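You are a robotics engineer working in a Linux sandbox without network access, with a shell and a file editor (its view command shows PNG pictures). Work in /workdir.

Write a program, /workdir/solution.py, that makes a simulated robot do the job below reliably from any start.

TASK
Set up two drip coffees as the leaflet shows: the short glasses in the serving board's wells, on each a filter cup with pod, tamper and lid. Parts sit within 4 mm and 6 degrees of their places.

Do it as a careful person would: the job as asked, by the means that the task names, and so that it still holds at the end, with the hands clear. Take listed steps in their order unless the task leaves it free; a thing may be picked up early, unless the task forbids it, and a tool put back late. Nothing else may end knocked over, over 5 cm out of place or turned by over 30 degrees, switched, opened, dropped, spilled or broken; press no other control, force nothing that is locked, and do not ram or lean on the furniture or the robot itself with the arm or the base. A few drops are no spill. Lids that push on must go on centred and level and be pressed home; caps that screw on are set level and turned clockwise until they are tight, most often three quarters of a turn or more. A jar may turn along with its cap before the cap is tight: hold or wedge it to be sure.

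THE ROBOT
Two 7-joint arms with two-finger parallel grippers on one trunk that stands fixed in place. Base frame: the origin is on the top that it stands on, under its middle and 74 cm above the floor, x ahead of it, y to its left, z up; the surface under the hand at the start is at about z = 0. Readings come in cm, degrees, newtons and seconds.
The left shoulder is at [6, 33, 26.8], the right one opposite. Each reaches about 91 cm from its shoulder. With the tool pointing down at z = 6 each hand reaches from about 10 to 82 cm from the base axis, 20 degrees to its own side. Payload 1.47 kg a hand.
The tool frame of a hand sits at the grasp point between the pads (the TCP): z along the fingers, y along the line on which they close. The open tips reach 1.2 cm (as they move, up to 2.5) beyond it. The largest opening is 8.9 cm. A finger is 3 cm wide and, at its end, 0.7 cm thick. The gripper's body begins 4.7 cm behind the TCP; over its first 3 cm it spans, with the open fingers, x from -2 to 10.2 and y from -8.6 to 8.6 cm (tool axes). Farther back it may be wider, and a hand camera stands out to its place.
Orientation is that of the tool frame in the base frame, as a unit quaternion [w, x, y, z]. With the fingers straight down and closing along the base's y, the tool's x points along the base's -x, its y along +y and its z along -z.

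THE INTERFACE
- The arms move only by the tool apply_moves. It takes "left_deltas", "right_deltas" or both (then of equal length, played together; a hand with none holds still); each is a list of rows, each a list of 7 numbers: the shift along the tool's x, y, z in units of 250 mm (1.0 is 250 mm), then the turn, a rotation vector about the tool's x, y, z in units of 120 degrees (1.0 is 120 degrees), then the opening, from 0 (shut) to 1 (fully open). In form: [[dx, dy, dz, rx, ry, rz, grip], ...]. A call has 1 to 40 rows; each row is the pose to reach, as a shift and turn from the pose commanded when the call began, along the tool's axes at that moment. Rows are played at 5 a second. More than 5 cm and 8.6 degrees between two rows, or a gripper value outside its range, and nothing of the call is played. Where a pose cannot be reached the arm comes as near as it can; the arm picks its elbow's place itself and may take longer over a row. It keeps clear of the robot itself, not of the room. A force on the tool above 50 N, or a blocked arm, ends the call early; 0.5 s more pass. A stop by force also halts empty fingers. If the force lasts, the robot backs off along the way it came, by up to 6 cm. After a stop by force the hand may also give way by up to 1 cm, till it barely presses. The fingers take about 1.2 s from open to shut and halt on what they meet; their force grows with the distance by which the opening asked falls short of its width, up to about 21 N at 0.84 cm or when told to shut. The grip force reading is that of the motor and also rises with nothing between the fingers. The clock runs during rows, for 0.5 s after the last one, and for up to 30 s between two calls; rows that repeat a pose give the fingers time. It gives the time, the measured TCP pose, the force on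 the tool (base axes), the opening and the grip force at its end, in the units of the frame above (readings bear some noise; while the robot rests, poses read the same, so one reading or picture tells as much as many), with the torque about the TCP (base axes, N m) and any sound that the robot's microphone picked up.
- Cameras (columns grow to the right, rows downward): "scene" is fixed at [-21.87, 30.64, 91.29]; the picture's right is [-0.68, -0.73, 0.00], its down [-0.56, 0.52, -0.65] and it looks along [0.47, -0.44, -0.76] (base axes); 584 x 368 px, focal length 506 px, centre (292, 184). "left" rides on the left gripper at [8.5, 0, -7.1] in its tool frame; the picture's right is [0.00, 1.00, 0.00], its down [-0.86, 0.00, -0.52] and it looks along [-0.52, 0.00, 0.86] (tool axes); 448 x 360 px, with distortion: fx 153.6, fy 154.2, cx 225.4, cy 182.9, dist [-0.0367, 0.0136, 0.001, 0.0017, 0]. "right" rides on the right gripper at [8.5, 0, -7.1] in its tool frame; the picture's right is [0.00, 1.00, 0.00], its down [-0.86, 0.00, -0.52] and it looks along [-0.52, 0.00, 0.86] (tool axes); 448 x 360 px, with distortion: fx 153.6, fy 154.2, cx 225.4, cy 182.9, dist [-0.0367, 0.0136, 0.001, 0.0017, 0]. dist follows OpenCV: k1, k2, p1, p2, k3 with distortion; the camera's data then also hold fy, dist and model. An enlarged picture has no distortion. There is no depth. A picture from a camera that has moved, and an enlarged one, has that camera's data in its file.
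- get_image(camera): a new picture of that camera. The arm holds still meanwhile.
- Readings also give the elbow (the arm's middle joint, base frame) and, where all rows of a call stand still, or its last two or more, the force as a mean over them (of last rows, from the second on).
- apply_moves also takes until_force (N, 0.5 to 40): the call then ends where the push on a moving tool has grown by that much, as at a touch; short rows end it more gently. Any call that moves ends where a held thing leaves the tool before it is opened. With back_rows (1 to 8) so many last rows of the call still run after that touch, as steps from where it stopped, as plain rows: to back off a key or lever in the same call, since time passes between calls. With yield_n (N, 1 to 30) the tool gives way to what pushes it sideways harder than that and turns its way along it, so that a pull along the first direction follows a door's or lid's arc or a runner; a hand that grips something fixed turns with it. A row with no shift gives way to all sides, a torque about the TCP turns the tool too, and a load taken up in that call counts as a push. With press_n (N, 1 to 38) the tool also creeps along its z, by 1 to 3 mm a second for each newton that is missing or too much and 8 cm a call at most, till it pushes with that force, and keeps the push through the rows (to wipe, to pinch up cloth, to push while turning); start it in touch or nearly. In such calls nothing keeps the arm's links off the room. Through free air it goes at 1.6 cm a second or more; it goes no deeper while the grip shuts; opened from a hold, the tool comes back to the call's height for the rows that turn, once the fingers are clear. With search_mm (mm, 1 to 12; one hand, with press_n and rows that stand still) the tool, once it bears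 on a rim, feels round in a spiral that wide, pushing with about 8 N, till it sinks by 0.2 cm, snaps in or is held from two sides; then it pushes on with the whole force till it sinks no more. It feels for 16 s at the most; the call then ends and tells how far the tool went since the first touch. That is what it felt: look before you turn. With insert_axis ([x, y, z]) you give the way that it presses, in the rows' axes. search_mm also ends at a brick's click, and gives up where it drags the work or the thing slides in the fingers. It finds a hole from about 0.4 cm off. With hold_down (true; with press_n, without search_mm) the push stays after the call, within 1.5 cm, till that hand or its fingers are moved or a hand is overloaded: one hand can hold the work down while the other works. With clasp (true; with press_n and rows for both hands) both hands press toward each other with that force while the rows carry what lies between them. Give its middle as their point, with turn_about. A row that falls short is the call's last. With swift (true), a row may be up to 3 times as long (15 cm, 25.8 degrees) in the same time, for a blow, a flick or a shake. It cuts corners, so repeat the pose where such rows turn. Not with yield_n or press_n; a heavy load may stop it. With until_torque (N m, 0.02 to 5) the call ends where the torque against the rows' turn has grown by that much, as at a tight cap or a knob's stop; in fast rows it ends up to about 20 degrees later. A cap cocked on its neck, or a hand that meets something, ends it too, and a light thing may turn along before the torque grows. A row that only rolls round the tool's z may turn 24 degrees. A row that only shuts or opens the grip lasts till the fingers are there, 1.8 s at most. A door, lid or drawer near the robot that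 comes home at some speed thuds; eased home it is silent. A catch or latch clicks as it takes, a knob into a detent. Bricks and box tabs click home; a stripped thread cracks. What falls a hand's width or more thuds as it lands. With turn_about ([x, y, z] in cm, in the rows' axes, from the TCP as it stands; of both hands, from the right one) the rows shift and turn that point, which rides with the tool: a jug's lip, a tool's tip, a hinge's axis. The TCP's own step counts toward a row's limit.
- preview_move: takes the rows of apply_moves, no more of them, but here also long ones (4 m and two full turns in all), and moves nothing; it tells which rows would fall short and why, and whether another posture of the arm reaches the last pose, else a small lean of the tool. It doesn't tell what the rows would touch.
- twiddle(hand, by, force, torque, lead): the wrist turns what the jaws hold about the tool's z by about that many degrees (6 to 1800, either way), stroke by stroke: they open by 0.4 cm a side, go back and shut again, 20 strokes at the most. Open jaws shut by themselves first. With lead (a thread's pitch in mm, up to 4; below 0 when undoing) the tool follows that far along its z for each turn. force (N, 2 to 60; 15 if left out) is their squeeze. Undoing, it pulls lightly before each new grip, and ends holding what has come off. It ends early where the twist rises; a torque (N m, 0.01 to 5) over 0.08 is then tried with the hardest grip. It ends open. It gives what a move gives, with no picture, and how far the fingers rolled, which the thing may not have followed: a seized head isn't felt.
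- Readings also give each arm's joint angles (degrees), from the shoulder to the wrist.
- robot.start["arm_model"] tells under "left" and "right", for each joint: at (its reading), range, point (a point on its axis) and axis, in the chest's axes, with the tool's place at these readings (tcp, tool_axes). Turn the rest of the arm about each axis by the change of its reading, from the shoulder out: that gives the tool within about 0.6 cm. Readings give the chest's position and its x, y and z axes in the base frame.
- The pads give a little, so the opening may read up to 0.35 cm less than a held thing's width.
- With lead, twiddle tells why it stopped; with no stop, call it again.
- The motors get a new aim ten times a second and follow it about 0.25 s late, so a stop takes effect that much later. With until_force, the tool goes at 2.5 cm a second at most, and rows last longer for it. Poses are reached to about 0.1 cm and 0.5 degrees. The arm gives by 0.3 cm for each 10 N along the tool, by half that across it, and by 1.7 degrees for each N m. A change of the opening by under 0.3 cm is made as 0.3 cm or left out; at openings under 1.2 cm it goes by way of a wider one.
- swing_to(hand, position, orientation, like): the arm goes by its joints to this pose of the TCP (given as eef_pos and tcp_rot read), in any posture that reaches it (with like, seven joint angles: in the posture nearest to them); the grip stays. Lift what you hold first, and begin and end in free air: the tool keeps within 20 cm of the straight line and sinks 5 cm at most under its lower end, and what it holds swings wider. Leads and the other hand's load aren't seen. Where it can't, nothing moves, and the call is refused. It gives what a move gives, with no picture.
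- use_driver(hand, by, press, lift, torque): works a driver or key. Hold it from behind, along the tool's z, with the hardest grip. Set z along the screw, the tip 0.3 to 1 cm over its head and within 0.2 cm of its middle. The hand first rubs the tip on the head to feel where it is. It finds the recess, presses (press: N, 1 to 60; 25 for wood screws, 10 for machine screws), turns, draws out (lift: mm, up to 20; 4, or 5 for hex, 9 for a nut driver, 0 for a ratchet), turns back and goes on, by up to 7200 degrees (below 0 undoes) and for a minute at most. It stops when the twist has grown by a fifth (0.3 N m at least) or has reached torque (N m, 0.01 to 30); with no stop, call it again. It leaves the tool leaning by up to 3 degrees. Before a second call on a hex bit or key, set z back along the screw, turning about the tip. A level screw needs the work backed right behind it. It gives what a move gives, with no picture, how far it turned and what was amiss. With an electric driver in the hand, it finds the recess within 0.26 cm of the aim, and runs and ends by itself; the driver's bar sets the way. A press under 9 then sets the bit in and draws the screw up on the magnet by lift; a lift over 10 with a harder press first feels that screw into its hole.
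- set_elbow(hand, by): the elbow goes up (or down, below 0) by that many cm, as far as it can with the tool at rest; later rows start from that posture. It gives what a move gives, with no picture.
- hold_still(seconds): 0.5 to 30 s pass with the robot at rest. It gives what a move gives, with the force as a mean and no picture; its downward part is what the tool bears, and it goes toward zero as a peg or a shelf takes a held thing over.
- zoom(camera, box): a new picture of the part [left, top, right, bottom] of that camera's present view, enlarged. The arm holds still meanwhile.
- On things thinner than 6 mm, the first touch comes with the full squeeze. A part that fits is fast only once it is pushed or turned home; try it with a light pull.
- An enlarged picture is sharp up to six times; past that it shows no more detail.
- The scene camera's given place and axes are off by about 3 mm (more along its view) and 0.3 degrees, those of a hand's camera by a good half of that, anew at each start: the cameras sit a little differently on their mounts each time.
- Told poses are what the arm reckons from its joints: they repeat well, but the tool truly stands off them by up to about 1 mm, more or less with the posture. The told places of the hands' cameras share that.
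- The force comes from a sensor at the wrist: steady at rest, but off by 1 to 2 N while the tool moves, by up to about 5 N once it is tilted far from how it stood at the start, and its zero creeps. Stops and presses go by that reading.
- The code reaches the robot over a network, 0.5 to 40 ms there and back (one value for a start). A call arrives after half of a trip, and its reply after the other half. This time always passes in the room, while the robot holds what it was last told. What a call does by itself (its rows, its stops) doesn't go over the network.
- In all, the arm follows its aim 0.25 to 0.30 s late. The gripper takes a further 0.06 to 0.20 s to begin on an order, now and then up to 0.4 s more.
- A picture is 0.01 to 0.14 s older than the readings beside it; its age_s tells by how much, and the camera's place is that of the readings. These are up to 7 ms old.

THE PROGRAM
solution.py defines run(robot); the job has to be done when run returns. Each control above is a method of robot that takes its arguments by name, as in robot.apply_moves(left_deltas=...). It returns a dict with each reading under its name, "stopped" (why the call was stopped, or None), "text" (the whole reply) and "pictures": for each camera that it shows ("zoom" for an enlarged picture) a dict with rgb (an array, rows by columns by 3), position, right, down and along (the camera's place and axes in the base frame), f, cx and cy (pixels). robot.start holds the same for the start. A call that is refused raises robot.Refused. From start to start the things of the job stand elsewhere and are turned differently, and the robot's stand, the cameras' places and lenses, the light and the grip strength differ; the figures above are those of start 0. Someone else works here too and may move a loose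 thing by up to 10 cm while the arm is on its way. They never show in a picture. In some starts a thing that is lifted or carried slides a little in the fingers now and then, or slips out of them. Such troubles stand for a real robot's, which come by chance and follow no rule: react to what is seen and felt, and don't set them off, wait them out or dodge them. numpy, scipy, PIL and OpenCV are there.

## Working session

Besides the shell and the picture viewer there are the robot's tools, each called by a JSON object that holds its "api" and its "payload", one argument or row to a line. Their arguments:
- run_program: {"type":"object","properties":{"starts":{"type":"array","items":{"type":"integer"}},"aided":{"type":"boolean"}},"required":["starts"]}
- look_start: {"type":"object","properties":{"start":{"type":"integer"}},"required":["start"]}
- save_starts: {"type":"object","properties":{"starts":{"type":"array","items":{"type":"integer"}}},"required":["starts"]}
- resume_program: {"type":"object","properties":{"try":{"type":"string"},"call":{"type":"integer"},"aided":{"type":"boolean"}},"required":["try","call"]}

Start 0 reads:
clock: 0.0
left_eef_pos: [38.53, 6.98, 29.58]
left_tcp_rot: [0.0, -0.001, 1.0, 0.0]
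left_force: [0.0, 0.0, 0.0]
left_wrist_torque: [0.0, 0.0, 0.0]
left_opening: 8.87
left_finger_force: 0.0
left_joint angles: [43.0, -12.1, -3.9, 118.5, -0.8, 73.5, -140.6]
left_elbow: [5.5, 34.0, 56.59]
right_eef_pos: [40.66, -22.07, 27.2]
right_tcp_rot: [0.0, 0.0, 1.0, 0.0]
right_force: [0.0, 0.0, 0.0]
right_wrist_torque: [0.0, 0.0, 0.0]
right_opening: 8.87
right_finger_force: 0.0
right_joint angles: [64.6, -29.6, -39.0, 130.7, -18.8, 73.9, -145.2]
right_elbow: [4.3, -44.29, 54.31]
chest position: [-0.0, 0.01, 26.81]
chest axes: [[1.0, -0.0001, 0.0], [0.0001, 1.0, 0.0], [0.0, 0.0, 1.0]]
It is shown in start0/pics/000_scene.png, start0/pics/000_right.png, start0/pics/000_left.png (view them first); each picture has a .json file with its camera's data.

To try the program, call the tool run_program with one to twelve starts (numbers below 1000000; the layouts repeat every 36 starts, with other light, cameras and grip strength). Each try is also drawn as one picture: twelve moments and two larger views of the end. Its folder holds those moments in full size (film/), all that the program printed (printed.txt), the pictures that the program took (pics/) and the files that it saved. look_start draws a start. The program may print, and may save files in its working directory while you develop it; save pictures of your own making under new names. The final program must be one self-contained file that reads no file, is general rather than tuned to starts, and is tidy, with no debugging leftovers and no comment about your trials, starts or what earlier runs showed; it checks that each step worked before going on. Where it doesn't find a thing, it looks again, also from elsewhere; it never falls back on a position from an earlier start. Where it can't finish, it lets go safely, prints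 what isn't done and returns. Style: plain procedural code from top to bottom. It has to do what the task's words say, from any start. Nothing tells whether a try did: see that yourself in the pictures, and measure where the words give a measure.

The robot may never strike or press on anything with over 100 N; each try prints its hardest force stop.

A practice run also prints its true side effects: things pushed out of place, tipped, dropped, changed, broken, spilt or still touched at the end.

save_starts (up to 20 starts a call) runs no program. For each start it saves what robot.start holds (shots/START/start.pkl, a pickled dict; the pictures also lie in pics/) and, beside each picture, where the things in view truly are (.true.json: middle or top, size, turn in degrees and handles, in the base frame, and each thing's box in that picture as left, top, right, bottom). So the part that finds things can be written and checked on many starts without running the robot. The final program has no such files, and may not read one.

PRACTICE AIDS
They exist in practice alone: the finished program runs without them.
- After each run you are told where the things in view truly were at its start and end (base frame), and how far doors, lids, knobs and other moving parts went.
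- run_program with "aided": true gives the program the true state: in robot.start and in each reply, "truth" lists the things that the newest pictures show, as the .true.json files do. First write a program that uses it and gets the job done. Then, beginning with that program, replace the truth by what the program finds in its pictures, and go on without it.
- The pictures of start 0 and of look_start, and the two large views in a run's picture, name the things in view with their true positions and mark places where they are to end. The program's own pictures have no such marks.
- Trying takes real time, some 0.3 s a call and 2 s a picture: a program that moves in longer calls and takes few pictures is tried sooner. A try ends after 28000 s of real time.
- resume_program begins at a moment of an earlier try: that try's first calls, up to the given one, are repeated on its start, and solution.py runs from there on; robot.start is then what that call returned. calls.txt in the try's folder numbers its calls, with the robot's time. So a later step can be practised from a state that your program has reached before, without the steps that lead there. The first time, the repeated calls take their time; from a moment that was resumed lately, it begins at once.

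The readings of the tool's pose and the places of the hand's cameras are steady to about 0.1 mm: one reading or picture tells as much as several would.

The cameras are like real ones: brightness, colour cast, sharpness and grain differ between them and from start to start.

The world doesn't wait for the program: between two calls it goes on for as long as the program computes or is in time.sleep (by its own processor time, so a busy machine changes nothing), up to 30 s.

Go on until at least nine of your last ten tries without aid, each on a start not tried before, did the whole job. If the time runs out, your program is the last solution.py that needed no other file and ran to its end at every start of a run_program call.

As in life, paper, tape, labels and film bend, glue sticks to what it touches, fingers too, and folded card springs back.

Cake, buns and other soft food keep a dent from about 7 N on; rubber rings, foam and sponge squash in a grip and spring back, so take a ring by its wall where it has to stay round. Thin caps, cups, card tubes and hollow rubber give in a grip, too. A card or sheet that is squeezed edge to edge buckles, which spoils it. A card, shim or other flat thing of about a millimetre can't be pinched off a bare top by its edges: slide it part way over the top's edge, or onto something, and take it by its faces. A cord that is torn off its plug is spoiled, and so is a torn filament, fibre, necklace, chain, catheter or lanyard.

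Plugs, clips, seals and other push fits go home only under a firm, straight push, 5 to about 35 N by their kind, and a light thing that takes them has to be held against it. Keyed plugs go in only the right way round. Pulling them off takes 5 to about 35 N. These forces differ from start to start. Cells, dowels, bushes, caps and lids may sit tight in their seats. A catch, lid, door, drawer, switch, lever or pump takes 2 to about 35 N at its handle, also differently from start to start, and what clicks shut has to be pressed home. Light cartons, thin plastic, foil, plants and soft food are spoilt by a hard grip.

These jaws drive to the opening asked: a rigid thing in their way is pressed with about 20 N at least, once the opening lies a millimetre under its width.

```bash
cd /workdir; ls -laR . | head -60; cat start0/pics/*.json; nproc; free -g; python3 -c "import cv2, numpy, scipy; print(cv2.__version__, numpy.__version__, scipy.__version__)"
```

```text
.:
total 16
drwxr-xr-x  4 agent agent 4096 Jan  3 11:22 .
drwxr-xr-x 22 root  root  4096 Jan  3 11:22 ..
drwxr-xr-x  2 agent agent 4096 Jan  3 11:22 pics
drwxr-xr-x  3 agent agent 4096 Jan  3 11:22 start0

./pics:
total 8
drwxr-xr-x 2 agent agent 4096 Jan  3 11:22 .
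drwxr-xr-x 4 agent agent 4096 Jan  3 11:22 ..

./start0:
total 12
drwxr-xr-x 3 agent agent 4096 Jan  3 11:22 .
drwxr-xr-x 4 agent agent 4096 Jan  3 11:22 ..
drwxr-xr-x 2 agent agent 4096 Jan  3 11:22 pics

./start0/pics:
total 800
drwxr-xr-x 2 agent agent   4096 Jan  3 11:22 .
drwxr-xr-x 3 agent agent   4096 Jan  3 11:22 ..
-rw-r--r-- 1 agent agent    265 Jan  1  1970 000_left.json
-rw-r--r-- 1 agent agent 232141 Jan  1  1970 000_left.png
-rw-r--r-- 1 agent agent    271 Jan  1  1970 000_right.json
-rw-r--r-- 1 agent agent 229219 Jan  1  1970 000_right.png
-rw-r--r-- 1 agent agent    193 Jan  1  1970 000_scene.json
-rw-r--r-- 1 agent agent 334939 Jan  1  1970 000_scene.png
{"position": [30.02, 6.86, 36.55], "right": [-0.001, 1.0, -0.0], "down": [0.8562, 0.0008, 0.5166], "along": [0.5166, 0.0005, -0.8563], "f": 153.6, "cx": 225.4, "cy": 182.9, "fy": 154.2, "dist": [-0.0367, 0.0136, 0.001, 0.0017, 0], "model": "radial", "age_s": 0.029}{"position": [32.22, -22.01, 34.32], "right": [-0.0001, 1.0, 0.0012], "down": [0.8557, -0.0005, 0.5175], "along": [0.5175, 0.0011, -0.8557], "f": 153.6, "cx": 225.4, "cy": 182.9, "fy": 154.2, "dist": [-0.0367, 0.0136, 0.001, 0.0017, 0], "model": "radial", "age_s": 0.028}{"position": [-21.87, 30.64, 91.29], "right": [-0.6816, -0.7318, 0.0], "down": [-0.5583, 0.52, -0.6464], "along": [0.473, -0.4406, -0.763], "f": 505.5, "cx": 292.0, "cy": 184.0, "age_s": 0.065}2
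               total        used        free      shared  buff/cache   available
Mem:               3           0           3           0           0           3
Swap:              0           0           0
4.12.0 2.3.5 1.16.1
```

View /workdir/start0/pics/000_scene.png

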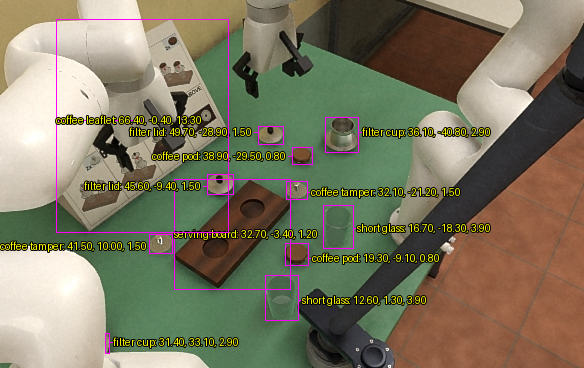

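View /workdir/start0/pics/000_right.png

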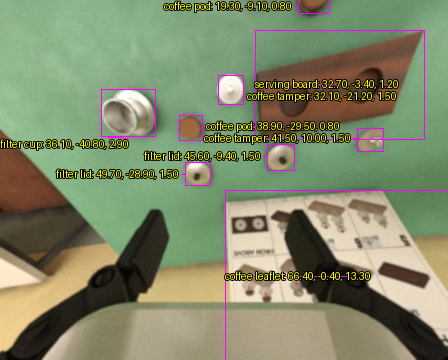

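View /workdir/start0/pics/000_left.png

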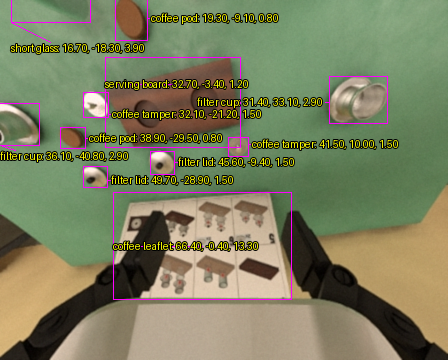

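{"api": "save_starts", "payload": {
  "starts": [0,1,2,3,4,5,6,7,8,9,10,11]
}}

```text
shots/0: start.pkl, pics/000_scene.true.json, pics/000_right.true.json, pics/000_left.true.json
shots/1: start.pkl, pics/000_scene.true.json, pics/000_right.true.json, pics/000_left.true.json
shots/2: start.pkl, pics/000_scene.true.json, pics/000_right.true.json, pics/000_left.true.json
shots/3: start.pkl, pics/000_scene.true.json, pics/000_right.true.json, pics/000_left.true.json
shots/4: start.pkl, pics/000_scene.true.json, pics/000_right.true.json, pics/000_left.true.json
shots/5: start.pkl, pics/000_scene.true.json, pics/000_right.true.json, pics/000_left.true.json
shots/6: start.pkl, pics/000_scene.true.json, pics/000_right.true.json, pics/000_left.true.json
shots/7: start.pkl, pics/000_scene.true.json, pics/000_right.true.json, pics/000_left.true.json
shots/8: start.pkl, pics/000_scene.true.json, pics/000_right.true.json, pics/000_left.true.json
shots/9: start.pkl, pics/000_scene.true.json, pics/000_right.true.json, pics/000_left.true.json
shots/10: start.pkl, pics/000_scene.true.json, pics/000_right.true.json, pics/000_left.true.json
shots/11: start.pkl, pics/000_scene.true.json, pics/000_right.true.json, pics/000_left.true.json
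```

```bash
cd /workdir; ls shots/0 shots/0/pics; cat shots/0/pics/000_scene.true.json; echo; python3 -c "
import pickle
d=pickle.load(open('shots/0/start.pkl','rb'))
for k,v in d.items():
    if k=='pictures':
        for c,p in v.items(): print(c,{kk:(vv.shape if hasattr(vv,'shape') and kk=='rgb' else vv) for kk,vv in p.items()})
    else: print(k,repr(v))
"
```

```text
shots/0:
pics
start.pkl

shots/0/pics:
000_left.json
000_left.png
000_left.true.json
000_right.json
000_right.png
000_right.true.json
000_scene.json
000_scene.png
000_scene.true.json
{"time_s": 0.0, "things": [{"name": "serving board", "centre": [32.7, -3.4, 1.2], "size": [25.0, 11.6, 2.4], "yaw": -79.0, "tilt": 0, "foot_top_z": [0.0, 2.4], "box": [174, 179, 290, 289]}, {"name": "short glass", "centre": [12.6, 1.3, 3.9], "size": [6.0, 5.8, 7.8], "yaw": 133.0, "tilt": 0, "foot_top_z": [0.0, 7.8], "box": [265, 275, 298, 320]}, {"name": "filter cup", "centre": [31.4, 33.1, 2.9], "size": [8.4, 8.4, 5.8], "yaw": 34.0, "tilt": 0, "foot_top_z": [0.0, 5.8], "box": [105, 333, 109, 353]}, {"name": "coffee pod", "centre": [19.3, -9.1, 0.8], "size": [4.7, 4.7, 1.6], "yaw": -12.0, "tilt": 0, "foot_top_z": [0.0, 1.6], "box": [285, 243, 308, 265]}, {"name": "coffee tamper", "centre": [41.5, 10.0, 1.5], "size": [4.8, 4.8, 2.9], "yaw": 23.0, "tilt": 0, "foot_top_z": [0.0, 2.9], "box": [149, 234, 172, 253]}, {"name": "filter lid", "centre": [45.6, -9.4, 1.5], "size": [6.2, 6.2, 3.0], "yaw": -164.0, "tilt": 0, "foot_top_z": [0.0, 3.0], "box": [207, 174, 233, 194]}, {"name": "short glass", "centre": [16.7, -18.3, 3.9], "size": [6.0, 5.8, 7.8], "yaw": -152.0, "tilt": 0, "foot_top_z": [0.0, 7.8], "box": [323, 205, 353, 248]}, {"name": "filter cup", "centre": [36.1, -40.8, 2.9], "size": [8.4, 8.4, 5.8], "yaw": -76.0, "tilt":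 0, "foot_top_z": [0.0, 5.8], "box": [325, 117, 358, 152]}, {"name": "coffee pod", "centre": [38.9, -29.5, 0.8], "size": [4.7, 4.7, 1.6], "yaw": 129.0, "tilt": 0, "foot_top_z": [0.0, 1.6], "box": [292, 147, 312, 164]}, {"name": "coffee tamper", "centre": [32.1, -21.2, 1.5], "size": [4.8, 4.8, 2.9], "yaw": -157.0, "tilt": 0, "foot_top_z": [0.0, 2.9], "box": [286, 181, 307, 199]}, {"name": "filter lid", "centre": [49.7, -28.9, 1.5], "size": [6.2, 6.2, 3.0], "yaw": -73.0, "tilt": 0, "foot_top_z": [0.0, 3.0], "box": [258, 126, 283, 144]}, {"name": "coffee leaflet", "centre": [66.4, -0.4, 13.3], "size": [42.0, 19.3, 26.5], "yaw": -84.0, "tilt": 0, "foot_top_z": [0.0, 26.5], "box": [56, 19, 228, 232]}]}
stopped None
text 'clock: 0.0\nleft_eef_pos: [38.53, 6.98, 29.58]\nleft_tcp_rot: [0.0, -0.001, 1.0, 0.0]\nleft_force: [0.0, 0.0, 0.0]\nleft_wrist_torque: [0.0, 0.0, 0.0]\nleft_opening: 8.87\nleft_finger_force: 0.0\nleft_joint angles: [43.0, -12.1, -3.9, 118.5, -0.8, 73.5, -140.6]\nleft_elbow: [5.5, 34.0, 56.59]\nright_eef_pos: [40.66, -22.07, 27.2]\nright_tcp_rot: [0.0, 0.0, 1.0, 0.0]\nright_force: [0.0, 0.0, 0.0]\nright_wrist_torque: [0.0, 0.0, 0.0]\nright_opening: 8.87\nright_finger_force: 0.0\nright_joint angles: [64.6, -29.6, -39.0, 130.7, -18.8, 73.9, -145.2]\nright_elbow: [4.3, -44.29, 54.31]\nchest position: [-0.0, 0.01, 26.81]\nchest axes: [[1.0, -0.0001, 0.0], [0.0001, 1.0, 0.0], [0.0, 0.0, 1.0]]'
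clock 0.0
left_eef_pos [38.53, 6.98, 29.58]
left_tcp_rot [0.0, -0.001, 1.0, 0.0]
left_force [0.0, 0.0, 0.0]
left_wrist_torque [0.0, 0.0, 0.0]
left_opening 8.87
left_finger_force 0.0
left_joint angles [43.0, -12.1, -3.9, 118.5, -0.8, 73.5, -140.6]
left_elbow [5.5, 34.0, 56.59]
right_eef_pos [40.66, -22.07, 27.2]
right_tcp_rot [0.0, 0.0, 1.0, 0.0]
right_force [0.0, 0.0, 0.0]
right_wrist_torque [0.0, 0.0, 0.0]
right_opening 8.87
right_finger_force 0.0
right_joint angles [64.6, -29.6, -39.0, 130.7, -18.8, 73.9, -145.2]
right_elbow [4.3, -44.29, 54.31]
chest position [-0.0, 0.01, 26.81]
chest axes [[1.0, -0.0001, 0.0], [0.0001, 1.0, 0.0], [0.0, 0.0, 1.0]]
scene {'position': array([-21.87,  30.64,  91.29]), 'right': array([-0.6816, -0.7318,  0.    ]), 'down': array([-0.5583,  0.52  , -0.6464]), 'along': array([ 0.473 , -0.4406, -0.763 ]), 'f': 505.5, 'cx': 292.0, 'cy': 184.0, 'age_s': 0.065, 'rgb': (368, 584, 3)}
right {'position': array([ 32.22, -22.01,  34.32]), 'right': array([-1.0e-04,  1.0e+00,  1.2e-03]), 'down': array([ 8.557e-01, -5.000e-04,  5.175e-01]), 'along': array([ 0.5175,  0.0011, -0.8557]), 'f': 153.6, 'cx': 225.4, 'cy': 182.9, 'fy': 154.2, 'dist': array([-0.0367,  0.0136,  0.001 ,  0.0017,  0.    ]), 'model': 'radial', 'age_s': 0.028, 'rgb': (360, 448, 3)}
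left {'position': array([30.02,  6.86, 36.55]), 'right': array([-0.001,  1.   , -0.   ]), 'down': array([8.562e-01, 8.000e-04, 5.166e-01]), 'along': array([ 5.166e-01,  5.000e-04, -8.563e-01]), 'f': 153.6, 'cx': 225.4, 'cy': 182.9, 'fy': 154.2, 'dist': array([-0.0367,  0.0136,  0.001 ,  0.0017,  0.    ]), 'model': 'radial', 'age_s': 0.029, 'rgb': (360, 448, 3)}
arm_model {'left': {'at': [42.96, -12.08, -3.94, 118.53, -0.81, 73.54, -140.58], 'range': [[-175.0, 175.0], [-116.0, 118.0], [-175.0, 175.0], [-3.0, 181.0], [-175.0, 175.0], [-95.0, 178.0], [-175.0, 175.0]], 'point': [[6.0, 33.0, 0.0], [6.0, 33.0, 0.0], [1.51, 37.18, 28.66], [5.51, 33.95, 29.75], [32.68, 11.82, 27.46], [32.68, 11.82, 27.46], [38.55, 7.0, 17.76]], 'axis': [[0.0, 0.0, -1.0], [0.6815, 0.7318, 0.0], [0.1531, -0.1426, -0.9779], [0.6307, 0.7759, -0.0144], [-0.7415, 0.6081, 0.2837], [0.6339, 0.7734, -0.0008], [0.0008, 0.0003, 1.0]], 'slides': [False, False, False, False, False, False, False], 'tcp': [38.53, 7.0, 2.78], 'tool_axes': [[-1.0, -0.0013, 0.0008], [-0.0013, 1.0, -0.0003], [-0.0008, -0.0003, -1.0]]}, 'right': {'at': [64.55, -29.58, -39.02, 130.69, -18.85, 73.93, -145.25], 'range': [[-175.0, 175.0], [-116.0, 118.0], [-175.0, 175.0], [-3.0, 181.0], [-175.0, 175.0], [-95.0, 178.0], [-175.0, 175.0]], 'point': [[6.0, -33.0, 0.0], [6.0, -33.0, 0.0], [-0.21, -46.06, 25.49], [4.29, -44.28, 27.5], [34.43, -26.41, 25.09], [34.43, -26.41, 25.09], [40.68, -22.07, 15.39]], 'axis': [[0.0, 0.0, 1.0], [-0.903, 0.4297, 0.0], [-0.2121, -0.4457, 0.8697], [-0.4662, 0.8283, 0.3108], [0.7896, 0.548, -0.2762], [-0.5701, 0.8216, 0.0003], [0.0004, 0.0007, -1.0]], 'slides': [False, False, False, False, False, False, False], 'tcp': [40.68, -22.06, 0.41], 'tool_axes': [[-1.0, -0.0001, -0.0004], [-0.0001, 1.0, 0.0007], [0.0004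, 0.0007, -1.0]]}}
```

{"api": "save_starts", "payload": {
  "starts": [12,13,14,15,16,17,18,19,20,21,22,23]
}}

```text
shots/12: start.pkl, pics/000_scene.true.json, pics/000_right.true.json, pics/000_left.true.json
shots/13: start.pkl, pics/000_scene.true.json, pics/000_right.true.json, pics/000_left.true.json
shots/14: start.pkl, pics/000_scene.true.json, pics/000_right.true.json, pics/000_left.true.json
shots/15: start.pkl, pics/000_scene.true.json, pics/000_right.true.json, pics/000_left.true.json
shots/16: start.pkl, pics/000_scene.true.json, pics/000_right.true.json, pics/000_left.true.json
shots/17: start.pkl, pics/000_scene.true.json, pics/000_right.true.json, pics/000_left.true.json
shots/18: start.pkl, pics/000_scene.true.json, pics/000_right.true.json, pics/000_left.true.json
shots/19: start.pkl, pics/000_scene.true.json, pics/000_right.true.json, pics/000_left.true.json
shots/20: start.pkl, pics/000_scene.true.json, pics/000_right.true.json, pics/000_left.true.json
shots/21: start.pkl, pics/000_scene.true.json, pics/000_right.true.json, pics/000_left.true.json
shots/22: start.pkl, pics/000_scene.true.json, pics/000_right.true.json, pics/000_left.true.json
shots/23: start.pkl, pics/000_scene.true.json, pics/000_right.true.json, pics/000_left.true.json
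```

{"api": "save_starts", "payload": {
  "starts": [24,25,26,27,28,29,30,31,32,33,34,35]
}}

```text
shots/24: start.pkl, pics/000_scene.true.json, pics/000_right.true.json, pics/000_left.true.json
shots/25: start.pkl, pics/000_scene.true.json, pics/000_right.true.json, pics/000_left.true.json
shots/26: start.pkl, pics/000_scene.true.json, pics/000_right.true.json, pics/000_left.true.json
shots/27: start.pkl, pics/000_scene.true.json, pics/000_right.true.json, pics/000_left.true.json
shots/28: start.pkl, pics/000_scene.true.json, pics/000_right.true.json, pics/000_left.true.json
shots/29: start.pkl, pics/000_scene.true.json, pics/000_right.true.json, pics/000_left.true.json
shots/30: start.pkl, pics/000_scene.true.json, pics/000_right.true.json, pics/000_left.true.json
shots/31: start.pkl, pics/000_scene.true.json, pics/000_right.true.json, pics/000_left.true.json
shots/32: start.pkl, pics/000_scene.true.json, pics/000_right.true.json, pics/000_left.true.json
shots/33: start.pkl, pics/000_scene.true.json, pics/000_right.true.json, pics/000_left.true.json
shots/34: start.pkl, pics/000_scene.true.json, pics/000_right.true.json, pics/000_left.true.json
shots/35: start.pkl, pics/000_scene.true.json, pics/000_right.true.json, pics/000_left.true.json
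```

```bash
cd /workdir; mkdir -p tmp; python3 -c "
from PIL import Image
for b in range(2):
    W=Image.new('RGB',(584*3,368*4))
    for i in range(12):
        W.paste(Image.open(f'shots/{b*12+i}/pics/000_scene.png'),((i%3)*584,(i//3)*368))
    W.save(f'tmp/scenes{b}.png')
"
```

```text
(no output)
```

View /workdir/tmp/scenes0.png

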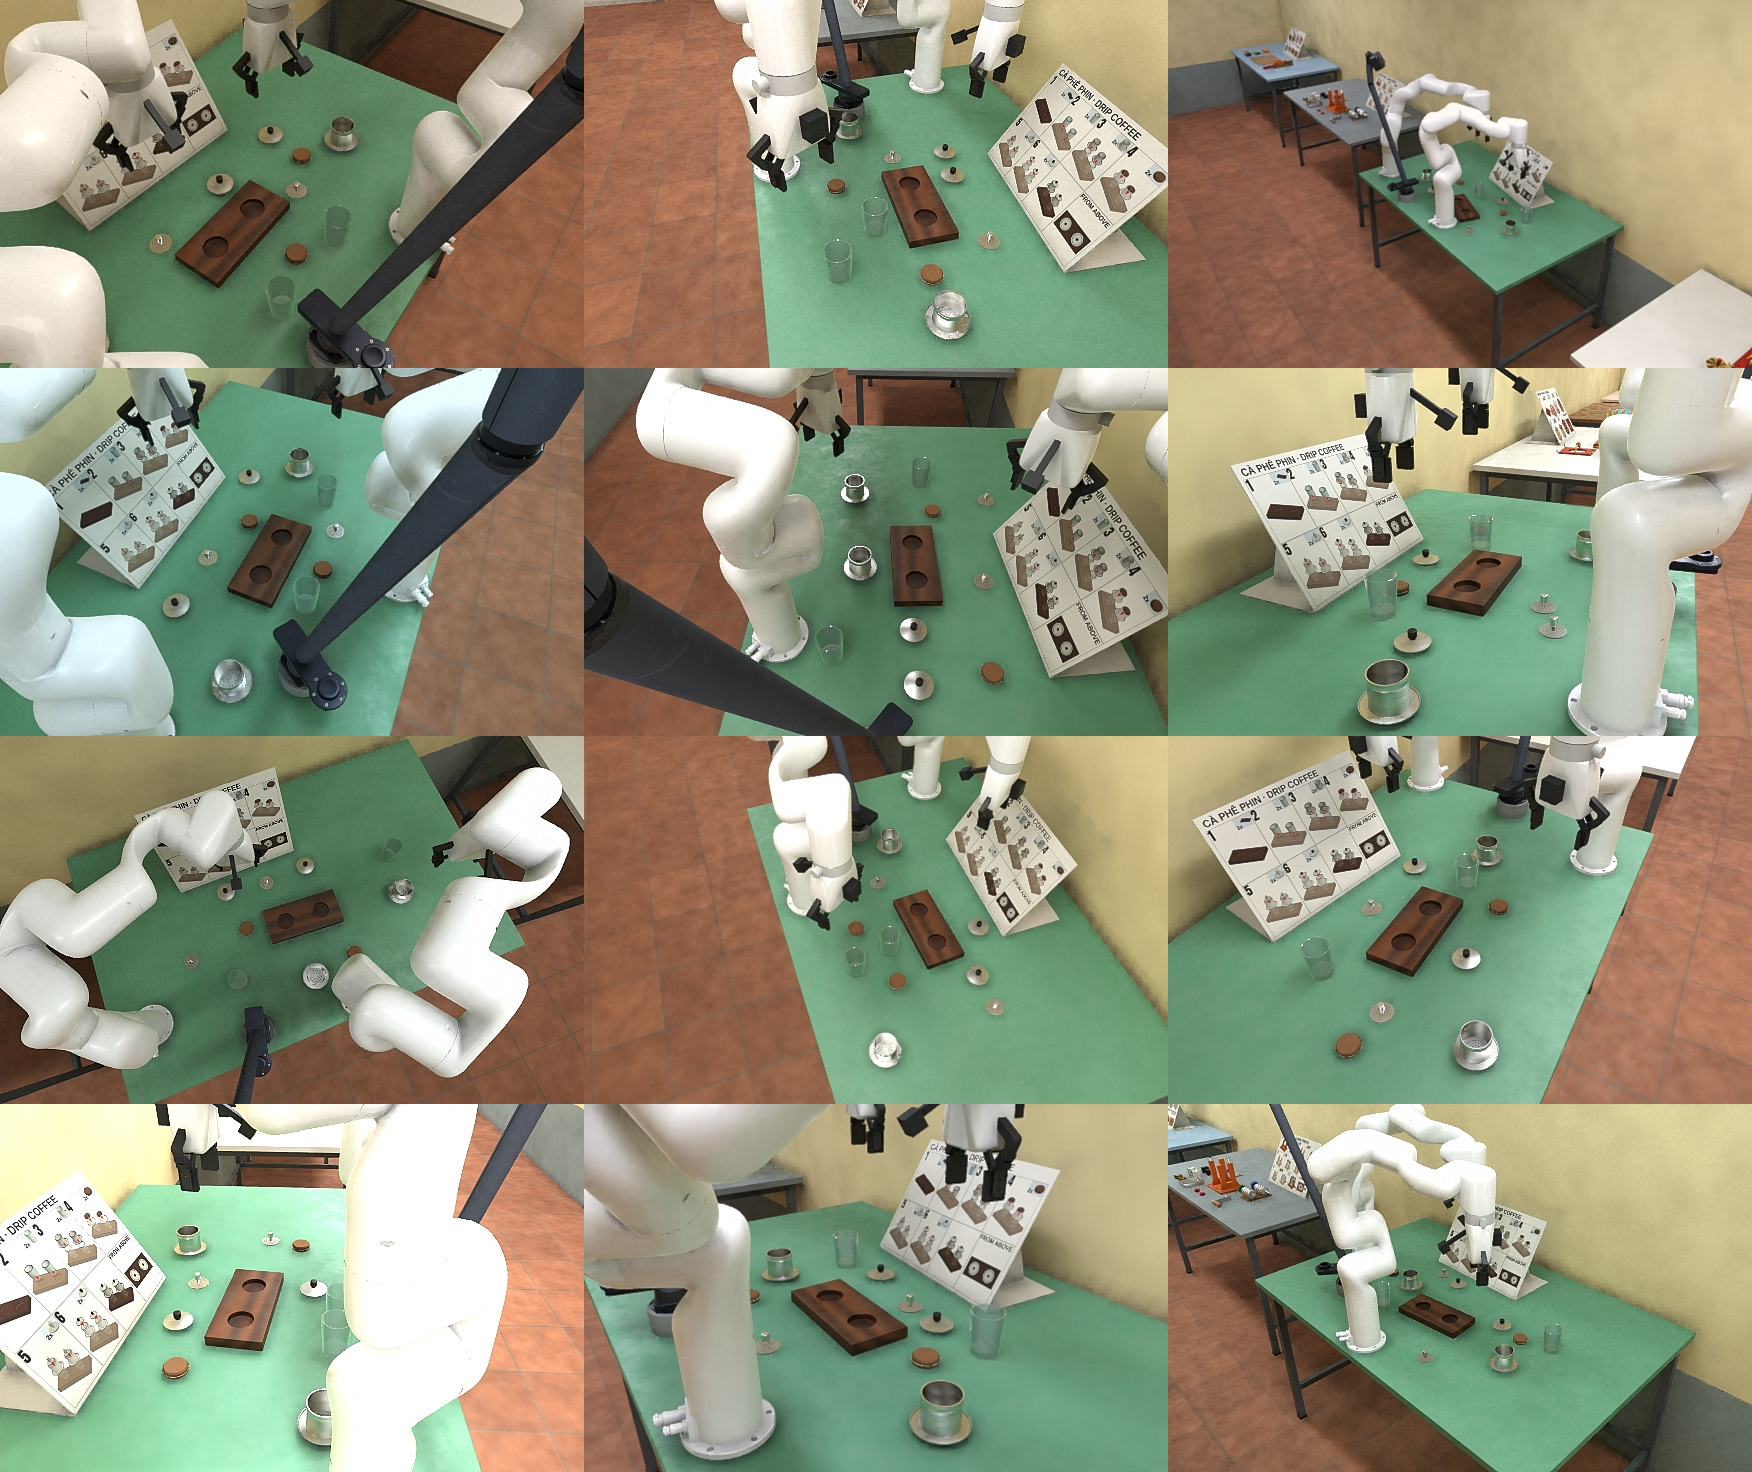

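```bash
cd /workdir; cat > tmp/dist.py <<'E'
import json,pickle,numpy as np,cv2
allt={}
for s in range(36):
    th={}
    for c in ['scene','left','right']:
        for t in json.load(open(f'shots/{s}/pics/000_{c}.true.json'))['things']:
            th[(t['name'],tuple(t['centre']))]=t
    allt[s]=list(th.values())
    d=pickle.load(open(f'shots/{s}/start.pkl','rb'))
    b=[t for t in th.values() if t['name']=='serving board']
    l=[t for t in th.values() if t['name']=='coffee leaflet']
    print(s,len(th),d['left_eef_pos'],d['right_eef_pos'],d['left_tcp_rot'],d['right_tcp_rot'],d['chest position'],[(t['centre'],t['yaw']) for t in b+l], d['arm_model']['left']['point'][0], d['pictures']['left']['f'],d['pictures']['right']['f'],d['pictures']['left']['rgb'].shape)
sz={}
for s in allt:
    for t in allt[s]: sz.setdefault(t['name'],set()).add((tuple(t['size']),tuple(t['foot_top_z']),t['tilt']))
for k in sz: print(k,sz[k])
pickle.dump(allt,open('tmp/allt.pkl','wb'))
col={'serving board':(0,0,120),'short glass':(255,100,0),'filter cup':(0,0,0),'coffee pod':(0,100,200),'coffee tamper':(0,160,0),'filter lid':(200,0,200),'coffee leaflet':(100,100,100)}
W=np.full((6*220,6*300,3),255,np.uint8)
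for s in allt:
    ox,oy=(s%6)*300+150,(s//6)*220+205
    P=lambda x,y:(int(ox-y*2.5),int(oy-x*2.5))
    cv2.putText(W,str(s),(ox-145,oy-185),0,.5,(0,0,0))
    cv2.rectangle(W,(ox-150,oy-205),(ox+150,oy+15),(200,200,200))
    for q in [(6,33),(6,-33),(0,0)]: cv2.circle(W,P(*q),15,(180,180,180),-1)
    for t in allt[s]:
        x,y,_=t['centre']
        if t['name'] in('serving board','coffee leaflet'):
            a=np.radians(t['yaw']);u=np.array([np.cos(a),np.sin(a)])*t['size'][0]/2;v=np.array([-np.sin(a),np.cos(a)])*t['size'][1]/2
            cv2.polylines(W,[np.array([P(*(np.array([x,y])+i*u+j*v)) for i,j in[(1,1),(1,-1),(-1,-1),(-1,1)]])],True,col[t['name']])
        else: cv2.circle(W,P(x,y),int(t['size'][0]*1.25),col[t['name']],-1)
cv2.imwrite('tmp/layouts.png',W)
E
python3 tmp/dist.py
```

```text
0 12 [38.53, 6.98, 29.58] [40.66, -22.07, 27.2] [0.0, -0.001, 1.0, 0.0] [0.0, 0.0, 1.0, 0.0] [-0.0, 0.01, 26.81] [([32.7, -3.4, 1.2], -79.0), ([66.4, -0.4, 13.3], -84.0)] [6.0, 33.0, 0.0] 153.6 153.6 (360, 448, 3)
1 12 [46.3, 1.2, 27.03] [42.12, -48.27, 29.2] [0.0, -0.001, 1.0, 0.0] [0.0, 0.0, 1.0, 0.001] [-0.0, 0.01, 26.79] [([43.4, -18.2, 1.2], -32.0), ([67.3, 7.5, 13.3], -36.0)] [6.0, 33.0, 0.0] 153.6 153.6 (360, 448, 3)
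2 12 [50.11, -2.89, 28.04] [37.86, -51.68, 29.55] [0.001, -0.001, 1.0, 0.0] [0.0, -0.001, 1.0, 0.0] [-0.0, -0.0, 26.79] [([20.7, -26.8, 1.2], -102.0), ([62.0, -26.7, 13.3], -95.0)] [6.0, 33.0, 0.0] 153.6 153.6 (360, 448, 3)
3 12 [46.27, 1.14, 33.08] [39.39, -40.39, 27.07] [0.001, 0.001, 1.0, 0.0] [0.001, 0.001, 1.0, -0.001] [0.01, -0.01, 26.79] [([28.2, -9.7, 1.2], -56.0), ([57.9, 9.1, 13.3], -57.0)] [6.0, 33.0, 0.0] 153.6 153.6 (360, 448, 3)
4 12 [40.37, 49.76, 26.66] [46.28, -0.05, 34.76] [-0.001, 0.0, 1.0, 0.0] [0.0, 0.0, 1.0, 0.0] [-0.01, 0.01, 26.8] [([42.2, 22.1, 1.2], -139.0), ([57.4, -9.9, 13.3], -135.0)] [6.0, 33.0, 0.0] 153.6 153.6 (360, 448, 3)
5 12 [44.1, 14.16, 27.1] [36.82, -13.32, 30.69] [0.001, 0.0, 1.0, 0.0] [0.0, 0.0, 1.0, 0.0] [-0.0, -0.01, 26.8] [([33.0, -0.6, 1.2], 83.0), ([65.4, -2.6, 13.3], -99.0)] [6.0, 33.0, 0.0] 153.6 153.6 (360, 448, 3)
6 12 [46.32, -1.63, 24.61] [35.8, -55.14, 35.16] [0.0, 0.0, 1.0, 0.0] [0.0, 0.0, 1.0, 0.0] [-0.02, 0.0, 26.79] [([34.5, -18.7, 1.2], -80.0), ([63.1, 3.8, 13.3], -76.0)] [6.0, 33.0, 0.0] 153.6 153.6 (360, 448, 3)
7 12 [46.28, -0.96, 34.39] [34.37, -48.29, 35.14] [0.0, 0.0, 1.0, 0.0] [0.0, -0.001, 1.0, 0.0] [0.01, -0.0, 26.79] [([42.2, -19.9, 1.2], -31.0), ([49.6, 11.1, 13.3], -34.0)] [6.0, 33.0, 0.0] 153.6 153.6 (360, 448, 3)
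8 12 [41.05, 40.12, 29.79] [45.99, -5.41, 26.0] [-0.001, 0.001, 1.0, 0.0] [-0.001, 0.002, 1.0, -0.001] [0.01, 0.02, 26.81] [([57.3, 17.4, 1.2], -163.0), ([62.2, -15.1, 13.3], -175.0)] [6.0, 33.0, 0.0] 153.6 153.6 (360, 448, 3)
9 12 [38.87, -4.51, 32.66] [47.02, -46.91, 33.35] [0.0, 0.0, 1.0, 0.0] [0.0, 0.0, 1.0, 0.0] [-0.0, 0.0, 26.79] [([33.6, -9.4, 1.2], -88.0), ([64.8, 3.9, 13.3], -87.0)] [6.0, 33.0, 0.0] 153.6 153.6 (360, 448, 3)
10 12 [39.06, 3.03, 30.93] [41.41, -33.29, 30.99] [0.0, 0.0, 1.0, 0.0] [0.0, 0.0, 1.0, 0.0] [-0.01, -0.0, 26.8] [([30.2, -8.7, 1.2], -78.0), ([62.7, 5.5, 13.3], -81.0)] [6.0, 33.0, 0.0] 153.6 153.6 (360, 448, 3)
11 12 [46.1, -3.86, 25.64] [38.79, -51.01, 32.45] [-0.001, 0.0, 1.0, 0.0] [0.0, 0.0, 1.0, -0.001] [-0.0, 0.01, 26.78] [([29.8, -23.0, 1.2], -48.0), ([55.1, 5.8, 13.3], -56.0)] [6.0, 33.0, 0.0] 153.6 153.6 (360, 448, 3)
12 12 [38.48, -7.28, 33.94] [36.71, -50.77, 35.21] [0.0, 0.0, 1.0, 0.0] [-0.001, -0.001, 1.0, 0.0] [0.02, -0.01, 26.79] [([24.5, -28.1, 1.2], 63.0), ([65.6, -33.3, 13.3], -88.0)] [6.0, 33.0, 0.0] 153.6 153.6 (360, 448, 3)
13 12 [41.55, 20.32, 31.54] [43.97, -14.59, 27.11] [0.0, -0.001, 1.0, 0.0] [0.0, 0.001, 1.0, -0.001] [-0.0, -0.01, 26.79] [([20.2, -13.1, 1.2], -165.0), ([62.1, 10.1, 13.3], -75.0)] [6.0, 33.0, 0.0] 153.6 153.6 (360, 448, 3)
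14 12 [35.03, 17.53, 34.36] [35.57, -16.39, 31.98] [0.0, 0.0, 1.0, 0.0] [0.0, 0.0, 1.0, 0.0] [-0.0, -0.0, 26.8] [([44.2, -2.1, 1.2], 173.0), ([55.0, -39.2, 13.3], 164.0)] [6.0, 33.0, 0.0] 153.6 153.6 (360, 448, 3)
15 12 [53.56, 3.55, 27.87] [43.18, -33.82, 25.52] [0.0, 0.0, 1.0, 0.0] [0.0, 0.0, 1.0, 0.0] [-0.0, 0.01, 26.78] [([26.9, -10.5, 1.2], -178.0), ([64.7, -4.1, 13.3], -82.0)] [6.0, 33.0, 0.0] 153.6 153.6 (360, 448, 3)
16 12 [38.13, 8.83, 28.83] [40.49, -22.44, 26.12] [0.0, 0.0, 1.0, 0.0] [0.0, 0.0, 1.0, 0.0] [0.01, 0.0, 26.81] [([54.6, -3.2, 1.2], -5.0), ([59.8, 28.6, 13.3], 3.0)] [6.0, 33.0, 0.0] 153.6 153.6 (360, 448, 3)
17 12 [46.24, -2.16, 34.23] [34.35, -36.09, 34.66] [0.0, 0.0, 1.0, 0.0] [0.0, 0.0, 1.0, 0.0] [-0.0, -0.02, 26.8] [([28.8, -14.8, 1.2], -88.0), ([63.5, -18.8, 13.3], -92.0)] [6.0, 33.0, 0.0] 153.6 153.6 (360, 448, 3)
18 11 [46.23, -1.87, 28.27] [39.27, -40.5, 28.09] [0.0, 0.0, 1.0, 0.0] [0.0, 0.0, 1.0, 0.0] [-0.01, -0.02, 26.82] [([33.3, -20.2, 1.2], -51.0), ([65.2, -5.1, 13.3], -45.0)] [6.0, 33.0, 0.0] 153.6 153.6 (360, 448, 3)
19 12 [39.13, 24.72, 29.85] [38.74, -5.71, 31.15] [0.0, 0.0, 1.0, 0.0] [0.0, 0.0, 1.0, 0.0] [0.01, 0.0, 26.8] [([45.2, 19.8, 1.2], -75.0), ([70.6, -27.3, 13.3], -173.0)] [6.0, 33.0, 0.0] 153.6 153.6 (360, 448, 3)
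20 12 [45.82, -6.56, 22.23] [37.88, -51.68, 31.32] [0.001, 0.0, 1.0, -0.001] [0.0, 0.0, 1.0, 0.0] [0.02, 0.01, 26.79] [([33.9, -36.8, 1.2], 46.0), ([70.1, -1.2, 13.3], -32.0)] [6.0, 33.0, 0.0] 153.6 153.6 (360, 448, 3)
21 12 [38.76, -5.76, 28.54] [38.82, -42.19, 27.82] [0.0, 0.0, 1.0, 0.0] [0.0, 0.001, 1.0, 0.001] [-0.0, 0.01, 26.8] [([33.4, -17.1, 1.2], -78.0), ([65.5, -15.4, 13.3], -80.0)] [6.0, 33.0, 0.0] 153.6 153.6 (360, 448, 3)
22 12 [38.64, 47.55, 30.77] [49.84, 3.83, 26.77] [0.0, 0.0, 1.0, 0.0] [0.0, 0.0, 1.0, 0.001] [-0.01, 0.0, 26.81] [([45.4, 22.9, 1.2], -149.0), ([65.9, -3.4, 13.3], -155.0)] [6.0, 33.0, 0.0] 153.6 153.6 (360, 448, 3)
23 12 [38.94, 4.2, 30.99] [36.98, -27.84, 30.32] [0.001, 0.0, 1.0, -0.001] [0.0, 0.0, 1.0, 0.0] [-0.0, 0.0, 26.8] [([50.5, 1.5, 1.2], -6.0), ([43.1, 33.2, 13.3], -6.0)] [6.0, 33.0, 0.0] 153.6 153.6 (360, 448, 3)
24 11 [46.29, -1.7, 28.9] [39.73, -50.27, 28.53] [0.0, -0.001, 1.0, -0.001] [0.0, 0.001, 1.0, 0.0] [0.01, -0.0, 26.8] [([38.3, -17.7, 1.2], -34.0), ([59.8, 7.2, 13.3], -37.0)] [6.0, 33.0, 0.0] 153.6 153.6 (360, 448, 3)
25 12 [41.58, 20.33, 26.06] [44.2, -21.9, 31.44] [0.0, 0.0, 1.0, 0.0] [0.0, 0.0, 1.0, 0.0] [-0.0, -0.01, 26.8] [([30.5, 6.0, 1.2], 109.0), ([64.4, 11.3, 13.3], -85.0)] [6.0, 33.0, 0.0] 153.6 153.6 (360, 448, 3)
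26 12 [45.99, 20.22, 26.32] [45.68, -27.53, 24.21] [0.0, 0.0, 1.0, 0.0] [-0.001, 0.0, 1.0, -0.001] [0.0, 0.01, 26.8] [([33.7, -3.8, 1.2], 102.0), ([61.8, 7.2, 13.3], -81.0)] [6.0, 33.0, 0.0] 153.6 153.6 (360, 448, 3)
27 12 [45.94, -5.1, 22.09] [41.92, -48.45, 24.35] [0.0, 0.001, 1.0, 0.0] [0.0, -0.001, 1.0, -0.002] [0.01, 0.0, 26.8] [([35.3, -23.1, 1.2], -65.0), ([59.7, 2.1, 13.3], -56.0)] [6.0, 33.0, 0.0] 153.6 153.6 (360, 448, 3)
28 12 [50.46, 2.71, 32.6] [48.34, -44.23, 24.81] [0.0, 0.0, 1.0, 0.0] [0.0, 0.0, 1.0, 0.0] [-0.0, 0.0, 26.82] [([28.6, -13.9, 1.2], -81.0), ([62.5, -9.6, 13.3], -82.0)] [6.0, 33.0, 0.0] 153.6 153.6 (360, 448, 3)
29 12 [44.76, 11.87, 25.97] [39.53, -24.16, 30.84] [0.001, -0.003, 1.0, 0.0] [0.0, 0.001, 1.0, 0.0] [-0.0, 0.01, 26.82] [([53.2, -3.8, 1.2], -180.0), ([56.0, -39.8, 13.3], 166.0)] [6.0, 33.0, 0.0] 153.6 153.6 (360, 448, 3)
30 12 [37.76, 10.36, 34.67] [38.83, -25.16, 29.15] [0.0, 0.0, 1.0, 0.0] [0.0, 0.0, 1.0, 0.0] [-0.0, 0.0, 26.8] [([46.2, -14.8, 1.2], -73.0), ([58.7, 28.4, 13.3], -3.0)] [6.0, 33.0, 0.0] 153.6 153.6 (360, 448, 3)
31 12 [39.39, 40.74, 27.52] [46.13, -3.33, 34.0] [0.0, -0.001, 1.0, 0.0] [0.0, 0.0, 1.0, 0.0] [-0.0, -0.02, 26.78] [([60.9, 14.2, 1.2], -160.0), ([67.4, -19.2, 13.3], -171.0)] [6.0, 33.0, 0.0] 153.6 153.6 (360, 448, 3)
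32 12 [46.27, -0.36, 34.24] [36.68, -40.0, 30.59] [-0.001, 0.0, 1.0, 0.0] [0.001, 0.0, 1.0, 0.002] [-0.0, 0.0, 26.8] [([32.3, -12.2, 1.2], -90.0), ([63.4, -29.2, 13.3], -83.0)] [6.0, 33.0, 0.0] 153.6 153.6 (360, 448, 3)
33 12 [52.18, -0.85, 25.5] [38.81, -50.98, 28.54] [-0.001, 0.0, 1.0, 0.0] [0.0, 0.0, 1.0, 0.0] [0.02, -0.02, 26.8] [([31.2, -23.1, 1.2], 109.0), ([63.3, -17.4, 13.3], -78.0)] [6.0, 33.0, 0.0] 153.6 153.6 (360, 448, 3)
34 12 [46.23, 2.07, 27.17] [42.43, -41.27, 34.58] [0.0, 0.001, 1.0, 0.0] [0.0, 0.0, 1.0, 0.0] [0.0, -0.01, 26.78] [([28.2, -15.2, 1.2], -54.0), ([67.6, -15.3, 13.3], -77.0)] [6.0, 33.0, 0.0] 153.6 153.6 (360, 448, 3)
35 12 [46.27, -0.87, 29.35] [42.8, -47.65, 27.1] [0.0, 0.0, 1.0, 0.0] [0.0, 0.0, 1.0, 0.0] [-0.01, 0.0, 26.81] [([33.3, -22.5, 1.2], -64.0), ([63.0, -6.7, 13.3], -61.0)] [6.0, 33.0, 0.0] 153.6 153.6 (360, 448, 3)
serving board {((25.0, 11.6, 2.4), (0.0, 2.4), 0)}
short glass {((6.0, 5.8, 7.8), (0.0, 7.8), 0)}
filter cup {((8.4, 8.4, 5.8), (0.0, 5.8), 0)}
coffee pod {((4.7, 4.7, 1.6), (0.0, 1.6), 0)}
coffee tamper {((4.8, 4.8, 2.9), (0.0, 2.9), 0)}
filter lid {((6.2, 6.2, 3.0), (0.0, 3.0), 0)}
coffee leaflet {((42.0, 19.3, 26.5), (0.0, 26.5), 0)}
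```

View /workdir/tmp/layouts.png

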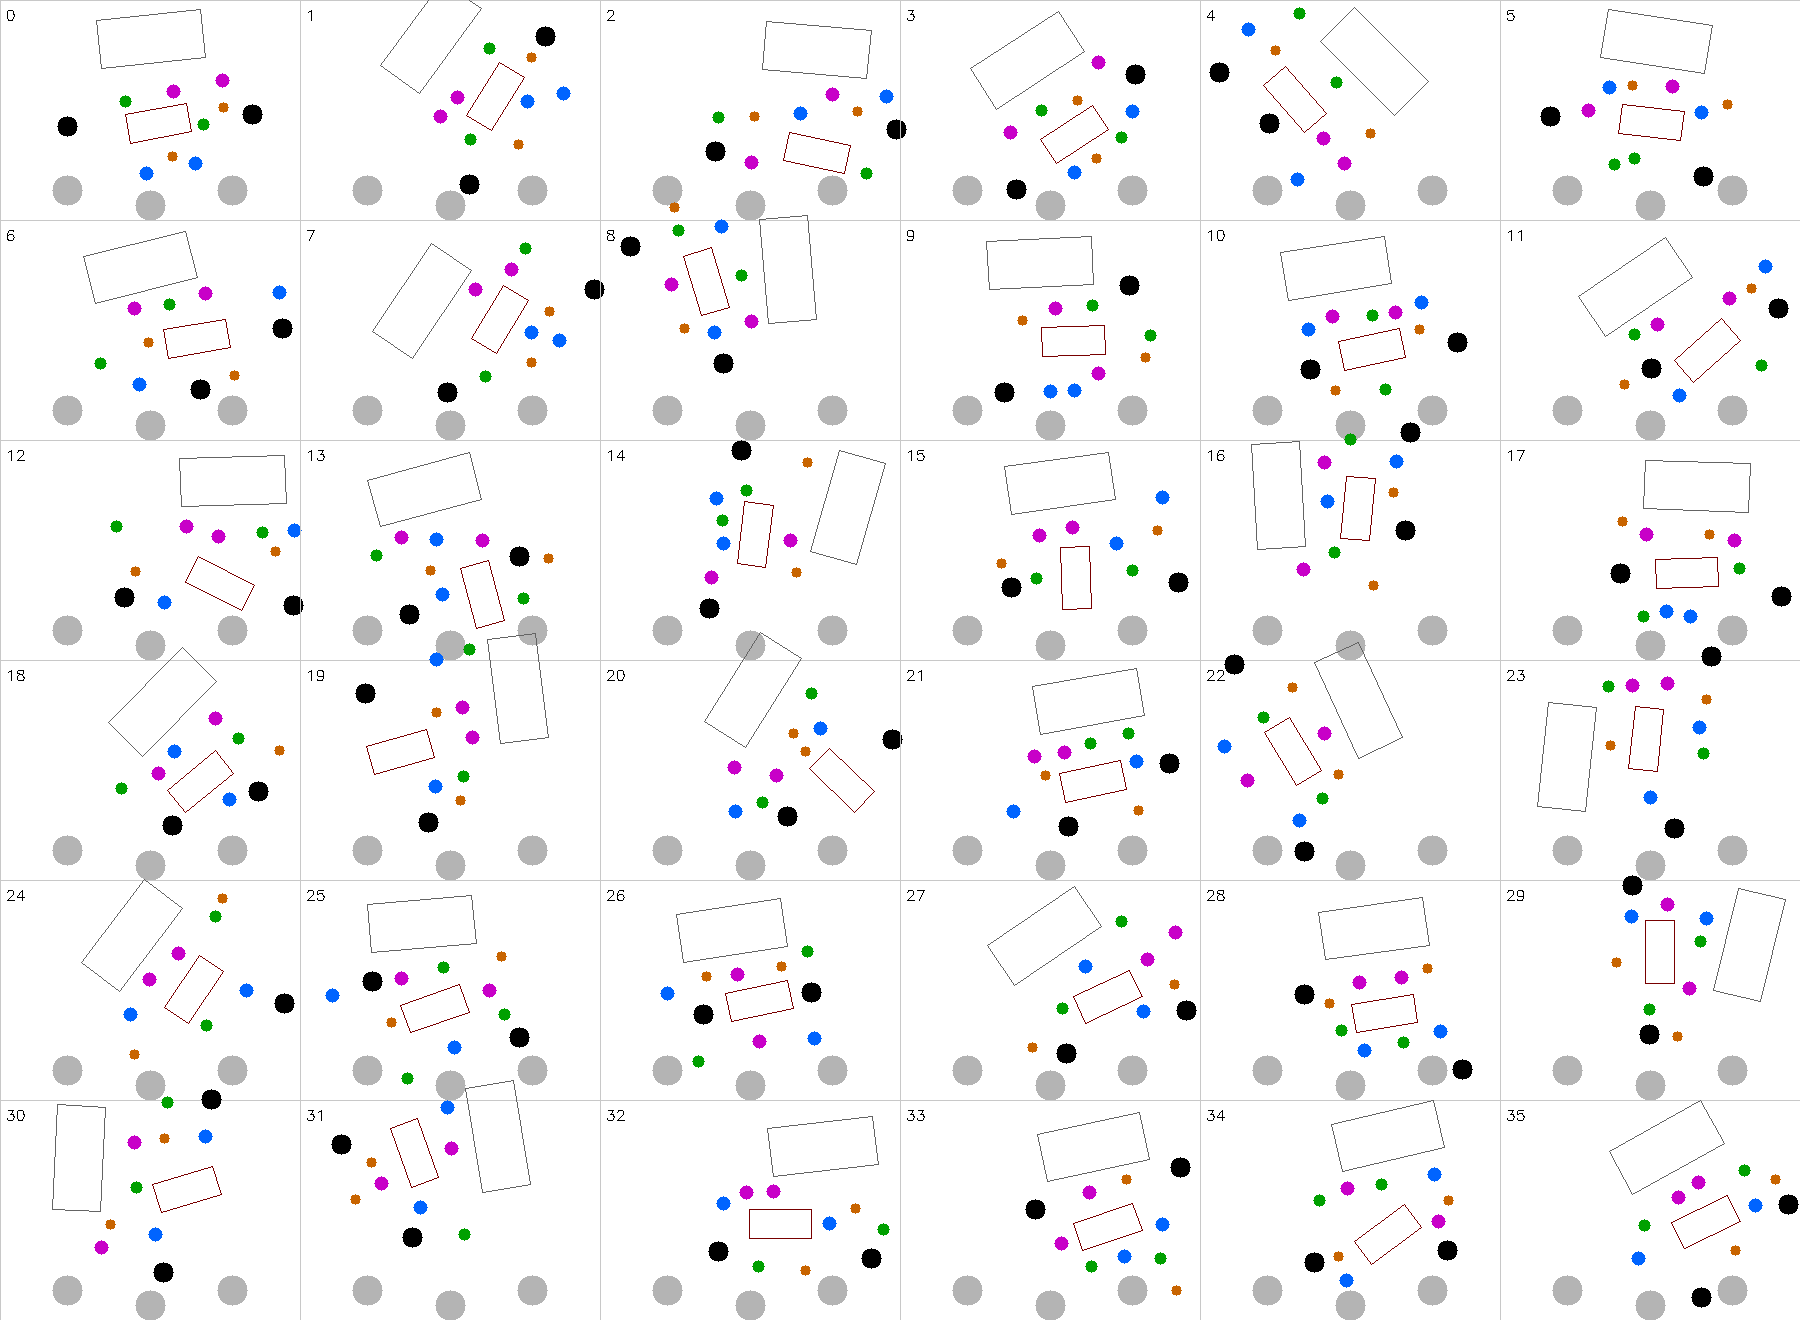

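```bash
cd /workdir; cat > solution.py <<'E'
import numpy as np, time
def run(robot):
    for cam, box in [("scene",[395,55,584,280]),("scene",[440,60,540,160]),("scene",[484,100,584,200]),("scene",[400,120,500,220]),("scene",[450,170,550,270]),
                     ("scene",[320,260,400,345]),("scene",[230,190,320,290]),("scene",[290,135,390,195]),("scene",[290,160,430,260]),("left",[0,0,448,360]),("right",[100,0,300,160])]:
        t=time.time()
        r=robot.zoom(camera=cam, box=box)
        p=r["pictures"]
        print(box, list(p), {k:(v.shape if k=='rgb' else v) for k,v in p["zoom"].items()}, time.time()-t)
    print(r["text"]); print(list(r))
    r=robot.apply_moves(left_deltas=[[0,0,0,0,0,0,0]])
    print(r["text"]); print(list(r), list(r['pictures']))
    r=robot.preview_move(left_deltas=[[-2,0,0,0,0,0,0],[-1,0,0.8,0,0,0,0]])
    print(r["text"]); print(r)
    print([m for m in dir(robot) if not m.startswith('_')])
E
```

```text
(no output)
```

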